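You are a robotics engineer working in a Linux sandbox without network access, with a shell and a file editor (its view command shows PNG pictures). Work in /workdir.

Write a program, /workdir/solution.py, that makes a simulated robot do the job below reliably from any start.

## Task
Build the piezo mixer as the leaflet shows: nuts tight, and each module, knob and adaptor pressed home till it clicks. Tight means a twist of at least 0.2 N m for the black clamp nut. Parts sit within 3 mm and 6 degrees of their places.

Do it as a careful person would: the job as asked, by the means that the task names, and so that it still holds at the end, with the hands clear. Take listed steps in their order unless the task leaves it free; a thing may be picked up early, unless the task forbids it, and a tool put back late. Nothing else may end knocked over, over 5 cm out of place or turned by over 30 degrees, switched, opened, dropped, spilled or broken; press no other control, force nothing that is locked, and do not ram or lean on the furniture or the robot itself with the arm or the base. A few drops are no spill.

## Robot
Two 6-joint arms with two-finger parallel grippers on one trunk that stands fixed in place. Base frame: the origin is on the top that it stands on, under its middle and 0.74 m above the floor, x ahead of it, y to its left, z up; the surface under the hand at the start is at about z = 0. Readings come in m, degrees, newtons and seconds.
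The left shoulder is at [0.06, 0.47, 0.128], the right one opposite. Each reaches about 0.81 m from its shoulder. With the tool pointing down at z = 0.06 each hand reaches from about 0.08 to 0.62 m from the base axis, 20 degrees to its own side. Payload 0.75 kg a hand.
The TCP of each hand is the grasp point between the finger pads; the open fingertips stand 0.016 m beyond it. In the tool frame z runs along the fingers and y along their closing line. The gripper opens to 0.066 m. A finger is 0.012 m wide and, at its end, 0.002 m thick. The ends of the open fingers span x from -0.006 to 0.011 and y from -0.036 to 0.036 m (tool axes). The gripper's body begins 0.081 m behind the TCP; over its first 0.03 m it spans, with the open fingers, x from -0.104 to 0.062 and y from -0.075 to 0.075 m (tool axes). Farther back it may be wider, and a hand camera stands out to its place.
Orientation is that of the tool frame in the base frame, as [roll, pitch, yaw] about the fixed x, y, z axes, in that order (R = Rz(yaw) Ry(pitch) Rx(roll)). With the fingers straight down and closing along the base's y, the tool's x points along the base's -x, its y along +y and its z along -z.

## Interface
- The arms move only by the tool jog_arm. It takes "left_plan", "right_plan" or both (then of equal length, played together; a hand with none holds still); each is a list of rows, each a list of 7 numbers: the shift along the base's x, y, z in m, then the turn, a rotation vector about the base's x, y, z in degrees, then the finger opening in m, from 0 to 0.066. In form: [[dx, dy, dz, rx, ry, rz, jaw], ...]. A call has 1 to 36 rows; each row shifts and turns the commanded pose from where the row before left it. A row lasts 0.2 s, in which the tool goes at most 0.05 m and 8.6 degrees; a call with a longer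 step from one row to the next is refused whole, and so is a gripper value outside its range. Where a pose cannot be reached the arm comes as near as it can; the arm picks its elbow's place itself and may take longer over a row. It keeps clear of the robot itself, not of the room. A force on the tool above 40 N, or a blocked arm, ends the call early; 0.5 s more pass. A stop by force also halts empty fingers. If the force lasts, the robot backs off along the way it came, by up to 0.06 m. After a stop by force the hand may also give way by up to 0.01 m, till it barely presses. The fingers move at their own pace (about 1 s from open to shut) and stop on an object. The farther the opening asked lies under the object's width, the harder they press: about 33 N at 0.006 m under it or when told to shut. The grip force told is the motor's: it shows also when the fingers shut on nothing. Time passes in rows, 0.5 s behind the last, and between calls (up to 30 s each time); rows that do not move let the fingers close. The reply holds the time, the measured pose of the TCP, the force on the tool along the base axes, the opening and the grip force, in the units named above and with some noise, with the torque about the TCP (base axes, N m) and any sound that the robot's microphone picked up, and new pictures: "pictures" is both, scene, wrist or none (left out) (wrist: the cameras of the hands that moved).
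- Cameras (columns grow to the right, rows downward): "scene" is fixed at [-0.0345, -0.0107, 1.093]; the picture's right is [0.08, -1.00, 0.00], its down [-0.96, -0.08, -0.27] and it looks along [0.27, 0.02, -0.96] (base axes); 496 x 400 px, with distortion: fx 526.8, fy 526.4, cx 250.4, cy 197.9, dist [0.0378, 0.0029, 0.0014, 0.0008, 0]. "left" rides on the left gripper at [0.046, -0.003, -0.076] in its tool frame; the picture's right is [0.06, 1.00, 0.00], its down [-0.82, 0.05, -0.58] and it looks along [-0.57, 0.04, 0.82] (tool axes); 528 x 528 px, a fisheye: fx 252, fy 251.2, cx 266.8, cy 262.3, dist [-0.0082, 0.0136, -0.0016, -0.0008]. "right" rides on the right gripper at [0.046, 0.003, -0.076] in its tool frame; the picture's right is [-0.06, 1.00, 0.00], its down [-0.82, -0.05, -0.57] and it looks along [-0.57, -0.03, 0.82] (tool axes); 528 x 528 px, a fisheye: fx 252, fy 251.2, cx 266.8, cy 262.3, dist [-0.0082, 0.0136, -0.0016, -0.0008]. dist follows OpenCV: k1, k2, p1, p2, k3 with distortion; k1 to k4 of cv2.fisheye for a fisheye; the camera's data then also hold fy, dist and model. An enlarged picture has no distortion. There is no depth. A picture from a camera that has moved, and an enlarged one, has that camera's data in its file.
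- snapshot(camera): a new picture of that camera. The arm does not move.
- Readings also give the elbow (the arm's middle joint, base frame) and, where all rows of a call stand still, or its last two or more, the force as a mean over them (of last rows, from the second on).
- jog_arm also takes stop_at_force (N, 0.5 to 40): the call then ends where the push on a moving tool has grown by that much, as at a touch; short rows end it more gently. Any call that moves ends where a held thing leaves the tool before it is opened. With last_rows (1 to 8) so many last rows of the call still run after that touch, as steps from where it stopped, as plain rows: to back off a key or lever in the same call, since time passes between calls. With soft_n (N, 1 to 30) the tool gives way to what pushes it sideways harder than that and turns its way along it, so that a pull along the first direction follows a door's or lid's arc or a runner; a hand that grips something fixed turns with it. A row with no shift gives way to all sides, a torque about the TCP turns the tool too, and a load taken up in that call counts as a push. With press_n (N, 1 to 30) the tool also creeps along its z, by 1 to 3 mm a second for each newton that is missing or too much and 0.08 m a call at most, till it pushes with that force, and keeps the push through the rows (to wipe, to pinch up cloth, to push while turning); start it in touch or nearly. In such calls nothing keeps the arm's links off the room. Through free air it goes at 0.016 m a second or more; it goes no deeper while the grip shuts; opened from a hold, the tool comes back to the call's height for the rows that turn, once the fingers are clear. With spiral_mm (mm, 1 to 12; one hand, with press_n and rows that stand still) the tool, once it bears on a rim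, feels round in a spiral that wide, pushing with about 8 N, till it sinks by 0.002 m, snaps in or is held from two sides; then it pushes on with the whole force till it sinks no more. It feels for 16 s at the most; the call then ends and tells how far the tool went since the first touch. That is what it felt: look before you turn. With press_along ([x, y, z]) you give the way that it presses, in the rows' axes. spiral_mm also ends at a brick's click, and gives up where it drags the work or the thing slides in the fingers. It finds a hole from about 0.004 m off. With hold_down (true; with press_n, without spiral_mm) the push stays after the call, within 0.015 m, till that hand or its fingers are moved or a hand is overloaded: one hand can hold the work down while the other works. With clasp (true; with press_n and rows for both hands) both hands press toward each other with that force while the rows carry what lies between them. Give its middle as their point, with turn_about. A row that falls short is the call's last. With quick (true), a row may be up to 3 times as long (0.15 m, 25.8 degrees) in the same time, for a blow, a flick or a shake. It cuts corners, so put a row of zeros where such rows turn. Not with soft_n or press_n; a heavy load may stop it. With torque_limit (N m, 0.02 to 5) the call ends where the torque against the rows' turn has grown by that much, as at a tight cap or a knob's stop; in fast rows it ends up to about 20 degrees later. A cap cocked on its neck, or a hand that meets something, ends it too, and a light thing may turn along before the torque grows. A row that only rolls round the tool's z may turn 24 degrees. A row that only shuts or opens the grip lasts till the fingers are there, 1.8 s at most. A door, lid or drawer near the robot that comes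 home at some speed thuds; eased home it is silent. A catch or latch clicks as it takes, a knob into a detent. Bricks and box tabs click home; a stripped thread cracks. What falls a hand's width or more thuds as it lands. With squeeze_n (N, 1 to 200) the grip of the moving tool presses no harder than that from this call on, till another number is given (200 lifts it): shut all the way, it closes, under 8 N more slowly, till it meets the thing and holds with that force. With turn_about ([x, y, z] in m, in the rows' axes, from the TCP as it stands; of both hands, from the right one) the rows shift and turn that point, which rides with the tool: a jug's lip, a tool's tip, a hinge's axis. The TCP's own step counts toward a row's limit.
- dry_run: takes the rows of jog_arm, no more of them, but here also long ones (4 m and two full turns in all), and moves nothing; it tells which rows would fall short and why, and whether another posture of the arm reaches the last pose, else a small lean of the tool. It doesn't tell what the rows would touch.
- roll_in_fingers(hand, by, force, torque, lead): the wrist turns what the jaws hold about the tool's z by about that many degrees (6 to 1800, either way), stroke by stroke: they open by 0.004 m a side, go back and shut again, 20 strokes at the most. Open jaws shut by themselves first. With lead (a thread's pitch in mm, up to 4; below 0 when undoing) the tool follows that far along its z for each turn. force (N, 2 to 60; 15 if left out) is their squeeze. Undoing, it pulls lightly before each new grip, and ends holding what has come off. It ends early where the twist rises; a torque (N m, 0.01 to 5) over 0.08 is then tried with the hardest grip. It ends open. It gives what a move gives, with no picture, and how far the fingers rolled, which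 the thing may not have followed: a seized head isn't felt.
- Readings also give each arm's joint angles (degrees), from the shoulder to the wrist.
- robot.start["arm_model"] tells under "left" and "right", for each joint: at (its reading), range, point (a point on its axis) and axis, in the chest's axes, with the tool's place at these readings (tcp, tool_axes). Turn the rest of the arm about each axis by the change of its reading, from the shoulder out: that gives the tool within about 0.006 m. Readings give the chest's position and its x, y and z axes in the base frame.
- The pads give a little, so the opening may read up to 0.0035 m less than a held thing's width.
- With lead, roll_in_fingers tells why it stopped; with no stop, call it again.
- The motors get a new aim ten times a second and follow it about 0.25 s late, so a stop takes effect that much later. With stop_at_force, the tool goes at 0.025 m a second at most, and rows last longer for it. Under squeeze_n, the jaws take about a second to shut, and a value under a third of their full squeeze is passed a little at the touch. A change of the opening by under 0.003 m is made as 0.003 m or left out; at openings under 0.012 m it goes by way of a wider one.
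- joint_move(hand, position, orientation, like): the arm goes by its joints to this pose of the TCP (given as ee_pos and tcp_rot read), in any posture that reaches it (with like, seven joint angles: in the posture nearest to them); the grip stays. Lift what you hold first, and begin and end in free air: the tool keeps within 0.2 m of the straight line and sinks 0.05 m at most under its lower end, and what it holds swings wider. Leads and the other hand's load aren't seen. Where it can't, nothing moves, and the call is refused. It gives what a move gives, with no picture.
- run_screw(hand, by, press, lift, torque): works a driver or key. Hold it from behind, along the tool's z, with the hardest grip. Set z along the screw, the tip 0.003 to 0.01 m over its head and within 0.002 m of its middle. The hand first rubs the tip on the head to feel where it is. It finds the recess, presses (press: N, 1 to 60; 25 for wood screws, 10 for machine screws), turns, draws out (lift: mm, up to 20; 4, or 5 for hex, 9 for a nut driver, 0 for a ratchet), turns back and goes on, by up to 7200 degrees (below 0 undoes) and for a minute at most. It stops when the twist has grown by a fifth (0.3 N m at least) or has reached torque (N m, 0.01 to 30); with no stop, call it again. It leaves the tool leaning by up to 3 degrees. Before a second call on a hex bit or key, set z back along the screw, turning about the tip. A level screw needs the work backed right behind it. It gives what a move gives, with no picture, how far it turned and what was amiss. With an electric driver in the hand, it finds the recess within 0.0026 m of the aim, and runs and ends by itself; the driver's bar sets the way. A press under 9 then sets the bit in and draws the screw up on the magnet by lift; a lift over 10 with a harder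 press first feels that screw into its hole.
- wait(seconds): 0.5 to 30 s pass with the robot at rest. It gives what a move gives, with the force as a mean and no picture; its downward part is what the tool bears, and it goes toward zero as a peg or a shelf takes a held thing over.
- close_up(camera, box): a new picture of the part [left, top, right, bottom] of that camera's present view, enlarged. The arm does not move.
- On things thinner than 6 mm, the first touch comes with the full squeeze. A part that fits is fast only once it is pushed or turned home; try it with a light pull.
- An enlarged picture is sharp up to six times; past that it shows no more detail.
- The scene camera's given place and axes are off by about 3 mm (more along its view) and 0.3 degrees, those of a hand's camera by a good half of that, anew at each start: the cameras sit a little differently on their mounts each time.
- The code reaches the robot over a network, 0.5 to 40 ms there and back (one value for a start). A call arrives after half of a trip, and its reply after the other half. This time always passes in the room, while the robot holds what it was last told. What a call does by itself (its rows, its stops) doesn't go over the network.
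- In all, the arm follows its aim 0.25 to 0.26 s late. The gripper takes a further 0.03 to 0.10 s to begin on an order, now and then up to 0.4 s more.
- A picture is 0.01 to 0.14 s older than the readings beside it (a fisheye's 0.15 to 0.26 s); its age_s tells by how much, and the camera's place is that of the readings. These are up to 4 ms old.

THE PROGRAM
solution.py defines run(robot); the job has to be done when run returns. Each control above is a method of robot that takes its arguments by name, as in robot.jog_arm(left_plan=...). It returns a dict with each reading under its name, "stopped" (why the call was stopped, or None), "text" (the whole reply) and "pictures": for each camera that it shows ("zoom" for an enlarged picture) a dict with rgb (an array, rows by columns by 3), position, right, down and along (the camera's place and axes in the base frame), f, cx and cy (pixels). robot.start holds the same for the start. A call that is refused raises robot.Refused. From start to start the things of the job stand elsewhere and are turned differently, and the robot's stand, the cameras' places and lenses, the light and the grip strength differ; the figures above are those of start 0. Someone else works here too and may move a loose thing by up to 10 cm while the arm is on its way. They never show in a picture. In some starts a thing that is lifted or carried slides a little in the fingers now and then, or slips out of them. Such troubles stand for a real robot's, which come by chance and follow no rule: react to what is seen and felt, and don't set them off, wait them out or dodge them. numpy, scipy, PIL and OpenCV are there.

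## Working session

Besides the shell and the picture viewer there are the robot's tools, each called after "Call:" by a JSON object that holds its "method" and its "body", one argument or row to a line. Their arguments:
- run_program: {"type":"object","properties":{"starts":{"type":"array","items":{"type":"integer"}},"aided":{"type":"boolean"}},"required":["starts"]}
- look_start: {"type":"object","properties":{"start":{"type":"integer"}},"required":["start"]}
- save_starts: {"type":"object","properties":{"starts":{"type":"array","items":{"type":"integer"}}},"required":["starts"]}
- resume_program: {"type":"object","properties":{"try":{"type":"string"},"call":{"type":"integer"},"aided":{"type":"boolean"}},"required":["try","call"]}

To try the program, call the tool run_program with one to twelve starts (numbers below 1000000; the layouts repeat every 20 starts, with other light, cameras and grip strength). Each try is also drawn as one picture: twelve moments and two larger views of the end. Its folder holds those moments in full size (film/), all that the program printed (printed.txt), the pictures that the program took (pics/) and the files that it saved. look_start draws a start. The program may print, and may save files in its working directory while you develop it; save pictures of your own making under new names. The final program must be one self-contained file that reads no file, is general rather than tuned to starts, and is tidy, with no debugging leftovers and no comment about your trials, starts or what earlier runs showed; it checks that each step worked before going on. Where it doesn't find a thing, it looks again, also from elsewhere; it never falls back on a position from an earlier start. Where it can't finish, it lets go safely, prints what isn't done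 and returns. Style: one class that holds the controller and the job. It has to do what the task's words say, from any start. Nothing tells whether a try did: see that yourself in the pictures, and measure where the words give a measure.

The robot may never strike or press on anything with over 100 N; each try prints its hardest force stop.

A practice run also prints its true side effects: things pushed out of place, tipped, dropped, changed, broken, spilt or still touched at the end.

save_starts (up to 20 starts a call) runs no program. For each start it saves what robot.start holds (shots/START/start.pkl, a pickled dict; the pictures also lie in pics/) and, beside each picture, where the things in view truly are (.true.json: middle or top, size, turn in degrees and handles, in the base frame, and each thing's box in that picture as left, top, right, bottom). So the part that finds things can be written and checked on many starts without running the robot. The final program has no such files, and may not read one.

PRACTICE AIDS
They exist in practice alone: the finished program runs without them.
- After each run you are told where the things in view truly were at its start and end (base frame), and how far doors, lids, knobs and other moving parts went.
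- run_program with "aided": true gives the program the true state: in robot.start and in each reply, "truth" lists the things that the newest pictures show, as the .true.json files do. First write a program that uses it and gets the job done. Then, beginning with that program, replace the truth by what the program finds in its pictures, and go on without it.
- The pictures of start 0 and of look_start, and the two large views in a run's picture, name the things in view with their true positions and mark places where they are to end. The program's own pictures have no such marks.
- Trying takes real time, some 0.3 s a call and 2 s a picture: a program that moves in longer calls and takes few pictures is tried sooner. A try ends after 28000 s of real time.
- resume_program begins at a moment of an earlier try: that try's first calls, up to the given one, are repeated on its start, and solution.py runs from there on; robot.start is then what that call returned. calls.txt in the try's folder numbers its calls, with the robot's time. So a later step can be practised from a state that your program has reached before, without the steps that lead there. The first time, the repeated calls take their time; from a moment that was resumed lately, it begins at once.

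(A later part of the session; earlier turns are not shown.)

```bash
cd /workdir && cat src/arm.py && cat t_run.py && cat tmp/ed.py tmp/ck.py m.py
```

```text
from geo import *
#--
# ---------------------------------------------------------------- arms

STIFFNESS = np.array([3.15, 4.9, 6.9, 1.09, 3.4, 0.6])     # N m for each degree that a joint is held back
FINEST = np.array([0.08, 0.2, 0.12, 0.15, 0.15, 0.2])      # joint steps too small to be worth turning back for
RUN_UP = np.array([0.3, -0.7, -0.8, -0.6, 1.2, 0.4])       # joint steps back to where a fine move sets out from
STRIDE = np.array([2, 2, 1.5, 1, 1, 1]) / 6.5              # rows of a call for each degree of a joint
OPEN, SPARES = 66.0, (14, 10, 7)                          # the jaws' widest, and their play around a part
APPROACH, LIFT = 45.0, 50.0                               # a part is neared along the fingers and lifted straight up


def read_pose(reply, side):
    turn = Rotation.from_euler("xyz", reply[side + "_tcp_rot"], degrees=True).as_matrix()
    return pose(1000 * np.array(reply[side + "_ee_pos"]), turn)


def arm_of(start, side):
    """The build and the state of one arm."""
    model = start["arm_model"][side]
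    points = 1000 * np.array(model["point"])
    upper, ranges = points[3] - points[1], np.delete(np.array(model["range"]), 2, axis=0)
    lens = view_of(start["pictures"][side])
    read = read_pose(start, side)
    out = np.cross(model["axis"][1], Z)
    arm = SimpleNamespace(
        side=side, sign=1 if side == "left" else -1,
        shoulder=points[1] + 1000 * np.array(start["chest position"]),
        lengths=np.linalg.norm([upper, points[5] - points[3], 1000 * np.array(model["tcp"]) - points[5]], axis=1),
        crook=np.degrees(np.arctan2(upper @ out, upper[2])) - model["at"][1],
        low=np.maximum(ranges[:, 0] + 6, [-180, -180, 20, -120, 18, -180]), high=ranges[:, 1] - 6,
        lens=lens, mount=inverse(read) @ lens.pose,
        error=np.zeros(12), fixes=[], read=read, pose=read,
        jaw=OPEN, gap=OPEN, force=np.zeros(3), held=None, hold=None, parked=False)
    rebase(arm)
    return arm


def rebase(arm):
    """Take the commanded pose to be the one that holds the arm where it is."""
    arm.aim, arm.meant, arm.way, arm.bias = arm.read, joints(arm, arm.read), np.zeros(6), np.zeros(6)
    arm.bias = shortfall(command(arm), arm.read)


def links(arm, q):
    """The frames at the shoulder, the elbow, the wrist and the TCP for joint angles q."""
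    shoulder = pose(arm.shoulder, q[0] * Z)
    elbow = shoulder @ pose(turn=(q[1] + arm.crook) * Y) @ pose(arm.lengths[0] * Z, (q[2] - arm.crook) * Y)
    wrist = elbow @ pose(arm.lengths[1] * Z, q[3] * Z)
    return shoulder, elbow, wrist, wrist @ pose(turn=q[4] * Y) @ pose(arm.lengths[2] * Z, q[5] * Z)


def joints(arm, tool):
    """Joint angles for a pose of the TCP, or an array of poses; beyond its reach the arm is taken as stretched."""
    upper, fore, hand = arm.lengths
    x, y, z = np.moveaxis(tool[..., :3, 3] - hand * tool[..., :3, 2] - arm.shoulder, -1, 0)
    swing = np.arctan2(y, x)
    bend = np.arccos(np.clip((x * x + y * y + z * z - upper ** 2 - fore ** 2) / (2 * upper * fore), -1, 1))
    lean = np.arctan2(np.hypot(x, y), z) - np.arctan2(fore * np.sin(bend), upper + fore * np.cos(bend))
    tx, ty, up = np.moveaxis(tool[..., :3, :3], (-2, -1), (0, 1))
    out, side = np.cos(swing) * tx + np.sin(swing) * ty, np.cos(swing) * ty - np.sin(swing) * tx
    down = np.cos(lean + bend) * out - np.sin(lean + bend) * up
    ahead = np.sin(lean + bend) * out + np.cos(lean + bend) * up
    wrist = np.arctan2(side[2], down[2]), np.arccos(np.clip(ahead[2], -1, 1)), np.arctan2(ahead[1], -ahead[0])
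    return np.degrees(np.stack([swing, lean, bend, *wrist], axis=-1)) + arm.crook * np.array([0, -1, 1, 0, 0, 0])


def command(arm, lead=0):
    """The commanded pose under which the soft joints come to the angles that they are meant to have.

    They sag under the arm's weight, and friction holds each one back from the way that it last went.
    """
    upper, fore = np.sin(np.radians(arm.meant[1] + np.array([arm.crook, arm.meant[2]])))
    weight = upper + 0.55 * fore
    sag = np.array([0, 0.2 + 1.05 * weight, 0.7 * fore - 0.3, 0, 0, 0])
    friction = np.array([0.15, 0.48 + 0.62 * weight, 0.4, 0.13, 0.16, 0.13])
    return shifted(links(arm, arm.meant - sag + arm.way * friction + lead)[3] @ pose(turn=arm.bias[3:]), arm.bias[:3])


def shortfall(have, want):
    """What a pose lacks of another: a shift along the base's axes and a turn about its own."""
    return np.r_[(want - have)[:3, 3], offset(have, want)[3:]]


def intended(arm):
    """Where the TCP would truly be if the joints had done as they were meant to."""
    return links(arm, arm.meant + arm.error[:6])[3]


def leverage(arm, q, point):
    """The joints' torques (N m) for each newton along x, y and z at a point that rides with the tool."""
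    local = carry(inverse(links(arm, q)[3]), point)
    return np.array([carry(links(arm, q + nudge)[3], local) - point for nudge in 0.01 * np.eye(6)]) / np.radians(10)


def true_pose(arm, read, error):
    return links(arm, joints(arm, read) + error[:6])[3]


def true_camera(arm, read, camera, error):
    """Where a hand's camera truly is, given the joints' offsets and the error of its mount."""
    return true_pose(arm, read, error) @ pose(error[6:9], error[9:]) @ inverse(read) @ camera


def slack(arm, tool):
    """How far, in degrees, the joints stay inside their working range at a pose; negative if out of it."""
    q = joints(arm, tool)
    return np.minimum(q - arm.low, arm.high - q).min(axis=-1)


def tilt_of(tool):
    """How far the fingers are from pointing straight down."""
    return np.degrees(np.arccos(np.clip(-tool[..., 2, 2], -1, 1)))


def strain(arm, tools):
    """How awkward it is to work at each of some poses, coming and going included; infinite if out of reach."""
    least = np.min([slack(arm, t) for t in (tools, tools @ pose(-APPROACH * Z), pose(LIFT * Z) @ tools)], axis=0)
    cost = (np.maximum(15 - least, 0) / 5) ** 2 + (tilt_of(tools) / 40) ** 2 + (joints(arm, tools)[..., 5] / 150) ** 2
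    return np.where((least > 1) & (tilt_of(tools) < 56) & (np.abs(tools[..., 2, 1]) < 0.7), cost, np.inf)


def cramp_of(room):
    """How awkward it is to work with so little room."""
    return np.where(room > 0, (np.maximum(7 - room, 0) / 2.5) ** 2, np.inf)


def hand_pose(at, yaw=0.0, lean=0.0):
    """Fingers down at a point. At yaw 0 they close along y; lean turns them about their closing line."""
    return pose(at, yaw * Z) @ pose(turn=(180 + lean) * Y)


def between(start, end, pace, swing):
    """Poses on the straight way from one to another, at most a pace and a swing apart."""
    way = shortfall(start, end)
    count = int(max(np.linalg.norm(way[:3]) / pace, np.linalg.norm(way[3:]) / swing)) + 1
    return [shifted(start @ pose(turn=t * way[3:]), t * way[:3]) for t in np.arange(1, count + 1) / count]
import sys; sys.path.insert(0,'/workdir')
from harness import *
import job, parts, glob, os, time, traceback
from job import *
NAMES={n:v for n,v in vars(parts).items() if isinstance(v,SimpleNamespace)}
for n,k in list(NAMES.items()):
    if hasattr(k,'rough'): NAMES[n+'.shape']=k.shape; NAMES[n+'.rough']=k.rough
IDS={id(v):n for n,v in NAMES.items()}
class Pk(pickle.Pickler):
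    def persistent_id(s,o): return IDS.get(id(o)) if isinstance(o,SimpleNamespace) else None
class Un(pickle.Unpickler):
    def persistent_load(s,n): return NAMES[n]
def nm(p): return f"{colour_of(p.tint) if p.kind.painted else ''} {p.kind.name}".strip()
def ps(F): return f"{np.round(F[:3,3],1)} tilt {angle_between(F[:3,2],Z):.0f} yaw {heading(F[:3,0]):.0f}"
class Stop(Exception): pass
class D(Job):
    stop_after=None; keep=[]
    def ck(s):
        r=s.robot; s.robot=None
        for a in s.arms.values(): a.lens.soft=None; a.lens.rgb=None; a.lens.ridges={}
        with open(f"ck_{r.lastn}_{r.last['t']:.1f}.pkl",'wb') as f: Pk(f).dump((r.lastn,s.__dict__))
        s.robot=r; print(f'== checkpoint {r.lastn} t={r.last["t"]:.0f} cpu={time.process_time():.0f}')
    def step(s,kind):
        if s.unfilled[kind.name]: super().step(kind)
        if kind.name==s.stop_after: raise Stop()
    def take(s,kind):
        if s.robot.last: s.ck()
        return super().take(kind)
    def deliver(s,arm):
        if s.robot.last: s.ck()
        return super().deliver(arm)
    def survey(s):
        if s.console is None: s._survey()
        if s.stop_after=='survey': s.ck(); raise Stop()
    def _survey(s):
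        if s.console is None:
            Job.survey(s)
            print('console',ps(s.console))
            for p in s.parts: print('  ',nm(p),ps(p.pose),round(p.score),p.tint)
    def log(s,tag,view,x,*r):
        n=s.robot.n; p=r[0] if r and hasattr(r[0],'kind') else None; t=f'[{n}] {tag}'
        if view is not None:
            solid=p.kind.shape if p else {'cal':s.built,'leaflet':LEAFLET}.get(tag)
            if tag=='console': solid=r[0]
            if tag=='middle': solid=BAR.shape if x.pose[0,3]>s.console[0,3] else RACK
            if tag=='look': solid=[k for k,f in r[0] if f is x][0].shape
            count[0]=n
            if tag in('leaflet','found'): s.k=getattr(s,'k',0)+1; tag0=tag; tag=f'{tag}{s.k:02d}'
            show(view,[(solid,x.pose,view.others)] if x.share else [],f'{tag} {n} {x.share:.2f}')
            if tag in KEEP:
                v=SimpleNamespace(**{**vars(view),'soft':None,'ridges':{}})
                with open(f'view_{n:04d}_{tag}.pkl','wb') as f: Pk(f).dump(dict(view=v,fit=x,part=p,console=s.console,built=s.built,parts=s.parts,mat=s.mat,extra=r[1:]))
            if tag=='cal': return
            if tag=='look': print(t,np.round(r[1]),' '.join(f'{k.name[:4]} {f.share:.2f}/{f.score:.0f}' for k,f in r[0]),ps(x.pose) if x.share else ''); return
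            if tag=='console': print(t,f'{x.share:.2f}',offset(s.console,x.pose@pose(-(r[0].boxes[0].mean(axis=1)*(-1,-1,0)+(0,0,-r[0].boxes[0][2,1]))))); return
            print(t,nm(p) if p else '',f'{x.share:.2f}/{x.score:.0f}',ps(x.pose) if x.share else '','d',offset(p.pose,x.pose) if p and x.share and 'found' not in tag else '',*[f'{e.share:.2f}/{e.score:.0f}' if hasattr(e,'share') else e for e in r[1:]])
        elif tag in QUIET: pass
        elif tag=='move': print(t,nm(p),x.arm.side,f'w{x.width} tilt {tilt_of(p.pose@x.hold):.0f}->{tilt_of(x.goal@x.hold):.0f} cost {x.cost:.0f}',x.seat or ps(x.goal))
        elif tag=='press': print(t,r[1],'F',r[0].force,'in console',np.round(carry(inverse(s.console),(r[0].pose@inverse(r[0].hold))[:3,3]),1),brief(x)[:300])
        else: print(t,x,*[f'F {e.force} gap {e.gap:.1f}' if hasattr(e,'gap') else e for e in r])
QUIET=('travel','settle')
KEEP=('inspect','near','held','seated','look')
def run(robot,cls=D):
    t=robot.start['t']
    if t>0.5:
        st=os.getcwd().split('_')[-1]; f=min(sorted(glob.glob(f'/workdir/runs/*_{st}/ck_[0-9]*_*.pkl'))[::-1],key=lambda f:round(abs(float(f.split('_')[-1][:-4])-t)/2)); print(t); n,d=Un(open(f,'rb')).load(); print('loaded',f)
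        c=cls.__new__(cls); c.__dict__.update(d); c.robot=Tap(robot,n)
    else: c=cls(Tap(robot))
    out=sys.stdout; sys.stdout=open('log.txt','w',buffering=1)
    try: c.run()
    except Stop: pass
    except Exception: traceback.print_exc(file=sys.stdout)
    sys.stdout=out
    L=open('log.txt').read().split('\n'); print('\n'.join([l[:150] for l in L if l.startswith(('Trying','Giving','Traceback','Not done'))][:12]))
    print('end calls',c.robot.n,'cpu',round(time.process_time()),'left',{k:list(v) for k,v in c.unfilled.items() if v})
def sub(f,a,b,n=1):
    f='/workdir/src/'+f if '/' not in f else f
    s=open(f).read(); assert s.count(a)>=1,(f,a); open(f,'w').write(s.replace(a,b) if n==0 else s.replace(a,b,n))
def cut(f,a,b,new):
    f='/workdir/src/'+f if '/' not in f else f
    s=open(f).read(); i=s.index(a); j=s.index(b,i) if b else len(s); open(f,'w').write(s[:i]+new+s[j:])
import sys; sys.path.insert(0,'/workdir')
from t_run import *
def ck(run,call):
    f=sorted(glob.glob(f'/workdir/runs/{run}/ck_{call}_*.pkl'))[0]; n,d=Un(open(f,'rb')).load(); c=Job.__new__(Job); c.__dict__.update(d); return c
def vw(run,n,tag='*'):
    return SimpleNamespace(**Un(open(glob.glob(f'/workdir/runs/{run}/view_{n:04d}_{tag}.pkl')[0],'rb')).load())
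import sys,glob; sys.path.insert(0,'/workdir')
from dbg import *
d=sorted(glob.glob('/workdir/runs/'+sys.argv[1]+'*'))[-1]
f=[x for a in (sys.argv[2] if len(sys.argv)>2 else 'v*').split(',') for x in sorted(glob.glob(d+'/'+a+'.jpg')+glob.glob(d+'/'+a+'.png'))]
sl=eval('np.s_['+sys.argv[3]+']') if len(sys.argv)>3 else slice(None)
f=f[sl][:20]; n=min(len(f),4 if len(f)<=12 else 5)
mont([cv2.imread(x)[...,::-1] for x in f],n=n,scale=float(sys.argv[4]) if len(sys.argv)>4 else min(1,3/n))
print([x.split('/')[-1] for x in f])
```

```bash
cd /workdir && sed -n 90,330p runs/034_start4/log.txt | grep -v "lower\|== check" | cut -c1-230 | head -170
```

```text
[570] held clamp nut 0.79/57 [ 382.8 -149.1  113.8] tilt 1 yaw -15 d [-0.42 -0.5   1.4  -0.99  0.48  0.  ] 0.71/43 0.79/57
[571] console 0.59 [-1.42  0.1  -1.22 -0.23 -0.02  0.17]
Trying again: the console is not to be seen.
[577] move clamp nut right w25.6 tilt 6->0 cost 12 right
[579] held clamp nut 0.78/53 [ 384.3 -148.3  113.3] tilt 0 yaw -15 d [-0.05  0.18  0.09 -0.02  0.03  0.  ] 0.78/53 0.79/59
[580] console 0.60 [-1.4   0.25 -1.22 -0.21  0.03  0.25]
[582] held clamp nut 0.78/54 [ 383.2 -147.6   84.8] tilt 0 yaw -15 d [-0.27  0.08  0.06  0.08 -0.05 -0.  ] 0.78/54 0.77/56
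[583] console 0.59 [-1.11  0.41 -1.11 -0.04 -0.03  0.06]
Trying again: the console is not to be seen.
[589] move clamp nut right w25.6 tilt 6->0 cost 12 right
[591] held clamp nut 0.76/51 [ 383.  -148.6  113.4] tilt 0 yaw -15 d [ 0.06 -0.18 -0.09 -0.04  0.08 -0.  ] 0.76/51 0.78/53
[592] console 0.57 [-0.12  0.12 -0.2  -0.06  0.06  0.02]
Trying again: the console is not to be seen.
[598] move clamp nut right w25.6 tilt 6->0 cost 12 right
[600] held clamp nut 0.77/53 [ 383.  -149.2  111.5] tilt 0 yaw 0 d [ 0.09  0.09 -0.16 -0.04  0.1   0.  ] 0.77/53 0.78/54
[601] console 0.56 [-0.21 -0.13 -0.4  -0.    0.07 -0.21]
Trying again: the console is not to be seen.
[607] move clamp nut right w25.6 tilt 6->0 cost 12 right
[609] held clamp nut 0.74/47 [ 381.3 -148.8  111.7] tilt 0 yaw 1 d [0.24 0.06 0.31 0.11 0.01 0.  ] 0.74/47 0.74/49
[610] console 0.56 [-0.15 -0.24 -0.19  0.    0.07 -0.15]
Trying again: the console is not to be seen.
[616] move clamp nut right w25.6 tilt 6->0 cost 12 right
[618] held clamp nut 0.76/49 [ 382.5 -148.8  111.7] tilt 0 yaw -15 d [-0.15 -0.02 -0.13  0.12 -0.05  0.  ] 0.76/49 0.78/53
[619] console 0.59 [-0.01  0.06 -0.3  -0.08  0.07 -0.03]
Trying again: the console is not to be seen.
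[625] move clamp nut right w25.6 tilt 6->0 cost 12 right
[627] held clamp nut 0.76/49 [ 383.  -148.   110.1] tilt 0 yaw -15 d [-0.28 -0.05 -0.15  0.07 -0.04  0.  ] 0.76/49 0.79/55
[628] console 0.57 [-0.2  -0.06 -0.28 -0.05  0.06  0.02]
Trying again: the console is not to be seen.
[634] move clamp nut right w25.6 tilt 6->0 cost 12 right
[636] held clamp nut 0.77/54 [ 381.8 -147.8  111.3] tilt 0 yaw -14 d [ 0.27  0.12  0.19  0.01  0.06 -0.  ] 0.77/54 0.79/58
[637] console 0.56 [-0.19 -0.04 -0.03 -0.01  0.08  0.03]
Trying again: the console is not to be seen.
[643] move clamp nut right w25.6 tilt 6->0 cost 12 right
[645] held clamp nut 0.78/53 [ 383.3 -148.7  110.8] tilt 0 yaw -15 d [ 0.04 -0.15 -0.04  0.09 -0.03  0.  ] 0.78/53 0.78/53
[646] console 0.58 [-0.1  -0.   -0.   -0.06  0.04  0.01]
Trying again: the console is not to be seen.
[652] move clamp nut right w25.6 tilt 6->0 cost 12 right
[654] held clamp nut 0.77/56 [ 382.  -148.6  109.8] tilt 1 yaw -14 d [-0.28 -0.21 -1.55 -0.65  0.39 -0.  ] 0.77/56 0.80/61
[655] console 0.59 [-0.21 -0.12 -0.22 -0.07  0.06 -0.01]
Trying again: the console is not to be seen.
[661] move clamp nut right w25.6 tilt 6->1 cost 13 right
[663] held clamp nut 0.79/61 [ 382.5 -147.9  111.8] tilt 0 yaw 16 d [ 0.64 -0.02  0.09 -0.14  0.14 -0.  ] 0.79/61 0.80/63
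[664] console 0.66 [-0.05 -0.24 -0.48  0.1   0.04 -0.24]
[666] held clamp nut 0.78/58 [ 383.1 -148.8   83.6] tilt 0 yaw 15 d [-0.14 -0.19 -0.    0.   -0.04  0.  ] 0.78/58 0.79/60
[667] console 0.66 [-0.54  0.04 -0.12  0.14  0.09  0.13]
[673] over [-0.33 -0.35  0.64 -0.    0.32 -0.09] F [0.1 0.7 1.7] gap 24.3
[674] in [ 0.23  0.07  0.93 -0.12  0.31 -0.17] F [0.5 0.  1.3] gap 24.3
[678] roll_in_fingers {'hand': 'right', 'by': 1800, 'lead': 1, 'force': 15, 'torque': 0.35} fingers rolled: 210.0 | strokes: 3 | stopped: the grip shut on nothing
[678] roll ['right_elbow: [0.1828, -0.3549, 0.383]', 'chest position: [-0.0, 0.0001, 0.128]', 'chest axes: [[1.0, 0.0, 0.0], [0.0, 1.0, 0.0], [0.0, 0.0, 1.0]]', 'fingers rolled: 210.0', 'strokes: 3', 'stopped: the grip shut on not
[678] home [  2.31  -2.31  14.09  -0.34   1.28 -15.55] F [-3.  -2.3 -0.2] gap 0.0
[681] console 0.58 [ 0.24  0.27  0.4  -0.21  0.17  0.11]
Trying again: the console is not to be seen.
[688] move clamp nut right w25.6 tilt 1->0 cost 12 right
[691] near clamp nut 0.72/55 [ 382.2 -149.    67.2] tilt 3 yaw 88 d [ 1.56  2.43 -6.13  0.87  1.46  0.01]
[694] at [-0.09  0.03 -0.36  0.31 -0.06  0.06] F [-0.1  0.7  2.6] gap 39.9
[695] shut [-0.14 -0.97  0.43  0.3   0.04  0.16] F [-1.1 -0.7  4.9] gap 24.3
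[698] roll ['right_joint angles: [43.6, 24.7, 0.0, 81.0, 3.7, 78.0, 150.1]', 'right_elbow: [0.19, -0.346, 0.3758]', 'chest position: [-0.0, 0.0001, 0.128]', 'chest axes: [[1.0, 0.0, 0.0], [0.0, 1.0, 0.0], [0.0, 0.0, 1.0]]', 'finge
[699] roll ['right_joint angles: [43.6, 24.8, 0.0, 81.8, 3.6, 77.2, 147.2]', 'right_elbow: [0.19, -0.3459, 0.3751]', 'chest position: [-0.0, 0.0001, 0.128]', 'chest axes: [[1.0, 0.0, 0.0], [0.0, 1.0, 0.0], [0.0, 0.0, 1.0]]', 'fing
[700] roll_in_fingers {'hand': 'right', 'by': 1800, 'lead': 1, 'force': 15, 'torque': 0.35} fingers rolled: 571.0 | strokes: 6 | stopped: the twist at the wrist rose to the torque asked for
[700] roll ['right_elbow: [0.19, -0.345, 0.3751]', 'chest position: [-0.0, 0.0001, 0.128]', 'chest axes: [[1.0, 0.0, 0.0], [0.0, 1.0, 0.0], [0.0, 0.0, 1.0]]', 'fingers rolled: 571.0', 'strokes: 6', 'stopped: the twist at the wrist
[700] home [-1.54 -2.26  4.18 -0.38  3.65 57.67] F [-0.8 -0.2  0. ] gap 65.7
[703] console 0.61 [ 1.13  1.05  0.47 -0.12  0.16 -0.29]
[704] seated clamp nut 0.80/61 [ 383.1 -147.5   59.5] tilt 0 yaw 0 d [  3.96  -0.4   -3.64   0.32  -3.29 -57.97] [ 0.09 -0.05 -0.21 -0.11  0.11  0.  ]
[704] move clamp nut right w25.6 tilt 3->0 cost 28 [102.5  67.    0.4] tilt 0 yaw 75
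[707] near clamp nut 0.76/63 [ 429.3 -345.4    6.5] tilt 0 yaw -123 d [-1.77  0.4   0.27 -2.51 -0.38 -0.02]
[710] at [-0.37  0.02  0.7  -0.09  0.3   0.14] F [-0.3  1.1  2.2] gap 32.7
[711] shut [-0.56 -0.09  0.9  -0.09  0.3   0.14] F [1.4 0.6 8.5] gap 25.1
[713] held clamp nut 0.40/8 [ 432.4 -344.4   56.3] tilt 1 yaw -123 d [-1.57  0.71 -1.93  1.15 -0.33  0.  ] 0.30/3 0.40/8
[713] move clamp nut right w25.6 tilt 0->0 cost 25 [102.5  67.    0.4] tilt 0 yaw -45
[716] held clamp nut 0.73/47 [100.1  67.8  49.4] tilt 0 yaw -45 d [-1.23  0.38  0.41  0.01 -0.14  0.  ] 0.73/47 0.72/46
[721] down [ 0.36  1.29  3.39 -0.16  0.1  -0.45] F [ 0.6  3.2 12.8] gap 25.1
[724] move clamp nut left w25.6 tilt 0->0 cost 12 left
[730] near clamp nut 0.75/52 [103.5  63.8  -0.8] tilt 2 yaw 102 d [-3.76  0.9  -4.6  -0.04  1.6   0.01]
[732] at [ 0.43  0.72  1.03 -0.18  0.16  0.09] F [-0.6  1.2  1.3] gap 40.3
[733] shut [ 0.94  0.65  1.91 -0.08  0.25  0.09] F [-0.8  1.4  6.2] gap 25.1
[735] held clamp nut 0.79/59 [104.4  62.2  49.1] tilt 1 yaw 102 d [ 0.37  0.06 -0.61 -0.36 -0.67  0.  ] 0.79/59 0.81/65
[735] move clamp nut left w25.6 tilt 2->0 cost 12 left
[738] held clamp nut 0.82/67 [384.2  64.7 110.3] tilt 1 yaw -90 d [-0.24 -0.26 -0.28 -0.18  0.12  0.  ] 0.82/67 0.82/68
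[739] console 0.75 [ 1.58 -0.67  0.54  0.13  0.08  0.21]
[741] held clamp nut 0.81/64 [383.3  63.8  85.2] tilt 1 yaw -90 d [-0.07 -0.09  0.25 -0.1   0.03  0.  ] 0.81/64 0.83/68
[742] console 0.74 [0.12 0.39 0.09 0.05 0.08 0.05]
[747] over [ 0.21 -0.4   1.07  0.1   0.41  0.09] F [-1.3  0.9  0.8] gap 25.1
[748] in [-0.42 -0.51 -0.34  0.17  0.11 -0.04] F [ 0.6 -1.4  1.9] gap 25.1
[749] deep [-0.06 -0.3   0.69  0.07  0.12 -0.07] F [ 0.8 -0.5  2.5] gap 25.1
[753] roll ['right_joint angles: [14.5, -25.7, 0.0, 112.6, 2.6, 93.0, 2.5]', 'right_elbow: [-0.0139, -0.489, 0.4239]', 'chest position: [-0.0, 0.0001, 0.128]', 'chest axes: [[1.0, 0.0, 0.0], [0.0, 1.0, 0.0], [0.0, 0.0, 1.0]]', 'fi
[754] roll_in_fingers {'hand': 'left', 'by': 1800, 'lead': 1, 'force': 15, 'torque': 0.35} fingers rolled: 212.0 | strokes: 5 | stopped: the grip shut on nothing
[754] roll ['right_elbow: [-0.0139, -0.489, 0.4239]', 'chest position: [-0.0, 0.0001, 0.128]', 'chest axes: [[1.0, 0.0, 0.0], [0.0, 1.0, 0.0], [0.0, 0.0, 1.0]]', 'fingers rolled: 212.0', 'strokes: 5', 'stopped: the grip shut on no
[754] home [ -0.21   0.39  13.5    0.15   0.85 -99.87] F [ 0.  -0.9  0.7] gap 0.0
[757] console 0.84 [-0.8   0.27  0.5  -0.12  0.14  0.32]
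[758] seated clamp nut 0.80/71 [382.4  65.   64.3] tilt 0 yaw 1 d [  0.12  -1.34 -10.05  -0.13  -1.2  100.2 ] [-0.26 -0.01  3.32 -0.11 -0.35  0.  ]
[758] move red knob left w19 tilt 1->1 cost 12 red
[762] near red knob 0.83/86 [256.3 354.1   0.9] tilt 1 yaw -154 d [-0.59 -0.51  0.16 -0.32  0.61  0.01]
[766] at [ 0.54  0.44  0.87 -0.22  0.25 -0.13] F [0.5 0.8 3. ] gap 33.1
[767] shut [ 0.77  0.41  1.37 -0.23  0.35 -0.13] F [-0.3 -1.2  7.6] gap 17.9
[769] held red knob 0.86/79 [257.9 354.1  50.4] tilt 1 yaw -154 d [-0.    0.06 -0.1   0.06  0.02 -0.  ] 0.86/79 0.87/84
[769] move red knob left w19 tilt 1->1 cost 12 red
[772] held red knob 0.89/90 [320.8  30.2 100.3] tilt 1 yaw -89 d [-0.01 -0.07  0.2  -0.07  0.05  0.  ] 0.89/90 0.89/89
[773] console 0.75 [-0.16  0.18 -1.38  0.15 -0.17  0.01]
[776] held red knob 0.88/86 [321.   31.5  64.5] tilt 1 yaw -89 d [ 0.01  0.15  0.05 -0.06  0.01  0.  ] 0.88/86 0.88/86
[777] console 0.74 [ 0.23 -0.05 -0.21  0.02 -0.26  0.01]
[785] over [ 0.1  -0.59 -0.82 -0.1   0.08  0.11] F [-0.6  1.2  1.1] gap 17.9
[786] in [-1.16 -0.98 -4.11 -0.04 -0.32 -0.1 ] F [ 2.4 -2.2 14. ] gap 17.9
[787] jog_arm {'press_n': 9, 'press_along': [0, 0, -1], 'spiral_mm': 3} the left tool went since the first touch: [-0.0002, 0.0009, -0.0074] | stopped in row 8 (left hand): it sank and bears again, or is held from two sides; the c
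[787] press 9 F [-0.9 -0.1  3.3] in console [-4.7 71.5  6.2] the left tool went since the first touch: [-0.0002, 0.0009, -0.0074] | stopped in row 8 (left hand): it sank and bears again, or is held from two sides; the commanded po
[788] push [-0.36 -0.04 -8.  ] F [-1.6  3.2 14.3] gap 17.9
[789] jog_arm {} heard: snap
[789] push [ -1.     1.24 -12.  ] F [-0.6  1.4 17.2] gap 17.9
[790] push [ -1.     1.24 -12.  ] F [-0.9  3.  17.4] gap 17.9
[791] eased [ -1.     1.24 -12.  ] F [-0.5  1.4  9.4] gap 17.9
[791] home [  0.51  -0.01   0.94   0.16  -0.7  -89.84] F [-0.5  1.4  9.4] gap 17.9
[794] console 0.69 [-0.43 -0.27  0.31 -0.   -0.3  -0.09]
[795] seated red knob 0.82/83 [321.7  30.2  50.4] tilt 1 yaw 1 d [ 0.33 -0.83  0.12  0.2   0.45 89.75] [ 0.03 -0.08  0.77  0.08 -0.09  0.  ]
[795] move yellow knob left w19 tilt 1->0 cost 13 yellow
[799] near yellow knob 0.88/101 [311.1 322.    1.3] tilt 1 yaw -150 d [-0.3  -0.39  0.32 -0.31  0.07  0.  ]
[802] at [-0.05 -0.42 -0.61 -0.07 -0.06  0.33] F [ 0.3 -0.6  1.7] gap 33.1
[803] shut [ 0.14 -0.56  0.39  0.03  0.14  0.33] F [-2.3  0.7  6.5] gap 17.9
[805] held yellow knob 0.88/75 [311.2 320.6  53.2] tilt 1 yaw -150 d [ 0.14  0.24  0.13 -0.06  0.01 -0.  ] 0.88/75 0.88/76
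[805] move yellow knob left w19 tilt 1->0 cost 12 yellow
[808] held yellow knob 0.89/79 [323.1  -6.1 100.4] tilt 1 yaw -120 d [ 0.01 -0.01  0.15  0.11 -0.03  0.  ] 0.89/79 0.89/79
[809] console 0.74 [ 0.06  0.22  0.01 -0.05 -0.11 -0.05]
[812] held yellow knob 0.88/80 [322.3  -6.   68.8] tilt 0 yaw -119 d [ 0.28 -0.16 -0.12 -0.    0.06 -0.  ] 0.88/80 0.88/80
[813] console 0.72 [ 0.08 -0.16  0.13 -0.15 -0.11  0.01]
[819] over [-0.04 -0.18 -0.55  0.14  0.09 -0.21] F [ 1.1 -1.5  2.1] gap 17.9
[820] in [-0.21  0.06 -0.51  0.02 -0.01 -0.24] F [ 1.2 -1.   1.8] gap 17.9
[821] push [ 0.48 -0.4  -8.  ] F [-2.   3.8  6.1] gap 17.9
[822] jog_arm {} heard: snap
[822] push [ -0.32   1.12 -12.  ] F [ 1.7 -3.  16.4] gap 17.9
[823] push [ -0.32   1.12 -12.  ] F [-1.9  2.3 15.3] gap 17.9
[824] eased [ -0.32   1.12 -12.  ] F [-2.2  5.8  0.6] gap 17.9
[824] home [   0.26   -0.12    0.49    0.12    0.3  -119.73] F [-2.2  5.8  0.6] gap 17.9
[827] console 0.72 [-0.01  0.17  0.01 -0.04 -0.12  0.03]
[828] seated yellow knob 0.89/105 [322.1  -5.5  50.2] tilt 0 yaw 1 d [ -0.11  -0.39   0.28  -0.24  -0.44 119.76] [ 0.02  0.    0.8  -0.11  0.15 -0.  ]
[828] move white knob right w19 tilt 1->1 cost 14 white
[833] near white knob 0.88/104 [ 335.3 -314.4    6.6] tilt 0 yaw -33 d [-1.21  0.23 -0.03 -0.49  0.1   0.  ]
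[837] at [ 0.7   0.28  0.2  -0.22 -0.07  0.35] F [-0.4 -1.3  2.3] gap 25.8
[838] shut [ 0.8   0.43  0.79 -0.23  0.13  0.35] F [-2.6 -0.5  3.4] gap 17.9
[840] held white knob 0.80/61 [ 335.4 -312.8   58.7] tilt 1 yaw -33 d [-1.24  0.42  0.33  0.11 -0.2  -0.  ] 0.80/61 0.82/65
[840] move white knob right w19 tilt 1->0 cost 12 white
[842] held white knob 0.80/61 [ 323.7 -112.2  100.4] tilt 1 yaw -75 d [-0.82 -0.12  0.22  0.25 -0.06 -0.  ] 0.80/61 0.80/63
[843] console 0.78 [-1.72  0.61  0.58 -0.17 -0.15  0.22]
[845] held white knob 0.87/82 [ 321.1 -113.2   67.8] tilt 0 yaw -74 d [ 0.41 -0.29  0.25 -0.14  0.03  0.  ] 0.87/82 0.86/82
[846] console 0.77 [-0.4   0.   -0.16  0.07  0.12  0.11]
[850] over [ 0.13  0.27  0.1   0.09  0.26 -0.06] F [-0.3 -0.3  1.9] gap 17.9
[851] in [-0.2  -0.07  0.06 -0.02 -0.03 -0.24] F [1.4 1.6 1.6] gap 17.9
[852] push [ 0.56  0.64 -8.  ] F [0.3 1.6 5.6] gap 17.9
[853] push [  0.68   1.28 -12.  ] F [ 0.9  1.5 14.7] gap 17.9
[854] jog_arm {} heard: snap
[854] push [  1.04   1.88 -16.  ] F [ 0.7  0.9 16.7] gap 17.9
[855] push [  1.04   1.88 -16.  ] F [ 1.4  2.1 17.8] gap 17.9
[856] eased [  1.04   1.88 -16.  ] F [-1.1 -2.3  7.6] gap 17.9
[856] home [ -0.08  -0.06   0.25   0.28   0.05 -74.81] F [-1.1 -2.3  7.6] gap 17.9
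[859] console 0.71 [ 0.68 -0.29  0.11  0.19 -0.01 -0.19]
[860] seated white knob 0.81/79 [ 322.  -113.1   50.4] tilt 1 yaw 1 d [ 0.29  0.54  0.34 -0.02  0.13 74.62] [0.08 0.09 0.72 0.11 0.   0.  ]
[860] move green knob right w19 tilt 3->1 cost 15 green
[863] near green knob 0.88/108 [ 193.7 -234.1    8.2] tilt 1 yaw 12 d [ 0.35 -0.2   1.25 -1.9  -0.25 -0.01]
[868] at [ 0.31  1.37 -1.29 -0.18 -0.21 -0.08] F [0.9 1.4 3. ] gap 25.8
[869] shut [ 0.68  1.65 -0.5  -0.29 -0.01 -0.08] F [-1.5 -1.6  3.9] gap 17.9
[871] held green knob 0.86/70 [ 191.9 -233.6   59.5] tilt 1 yaw 12 d [-0.67  0.48  0.08 -0.03 -0.09  0.  ] 0.86/70 0.85/69
[871] move green knob right w19 tilt 1->1 cost 12 green
[874] held green knob 0.77/57 [321.5 -40.2  98.9] tilt 1 yaw -74 d [-0.85 -0.71 -0.25  0.06 -0.11 -0.  ] 0.77/57 0.76/55
[875] console 0.67 [ 0.85  0.24  0.31  0.01 -0.18 -0.06]
[878] held green knob 0.83/70 [322.6 -40.5  68.8] tilt 1 yaw -74 d [-0.17  0.27  0.49 -0.05  0.01  0.  ] 0.83/70 0.84/70
[879] console 0.65 [-0.2   0.26  0.28  0.04  0.01  0.03]
[881] over [-0.03 -0.35 -1.06  0.   -0.08 -0.02] F [0.4 2.  1.1] gap 17.9
[882] in [-0.2   0.05 -0.96 -0.01  0.02 -0.08] F [0.4 0.3 1.2] gap 17.9
[883] push [ 0.16  0.12 -8.  ] F [-0.2 -1.3  3.7] gap 17.9
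[884] jog_arm {} heard: snap
[884] push [  0.08  -0.4  -12.  ] F [ 1.8  3.8 16.2] gap 17.9
[885] push [  0.08  -0.4  -12.  ] F [ 0.8  2.7 17.3] gap 17.9
```

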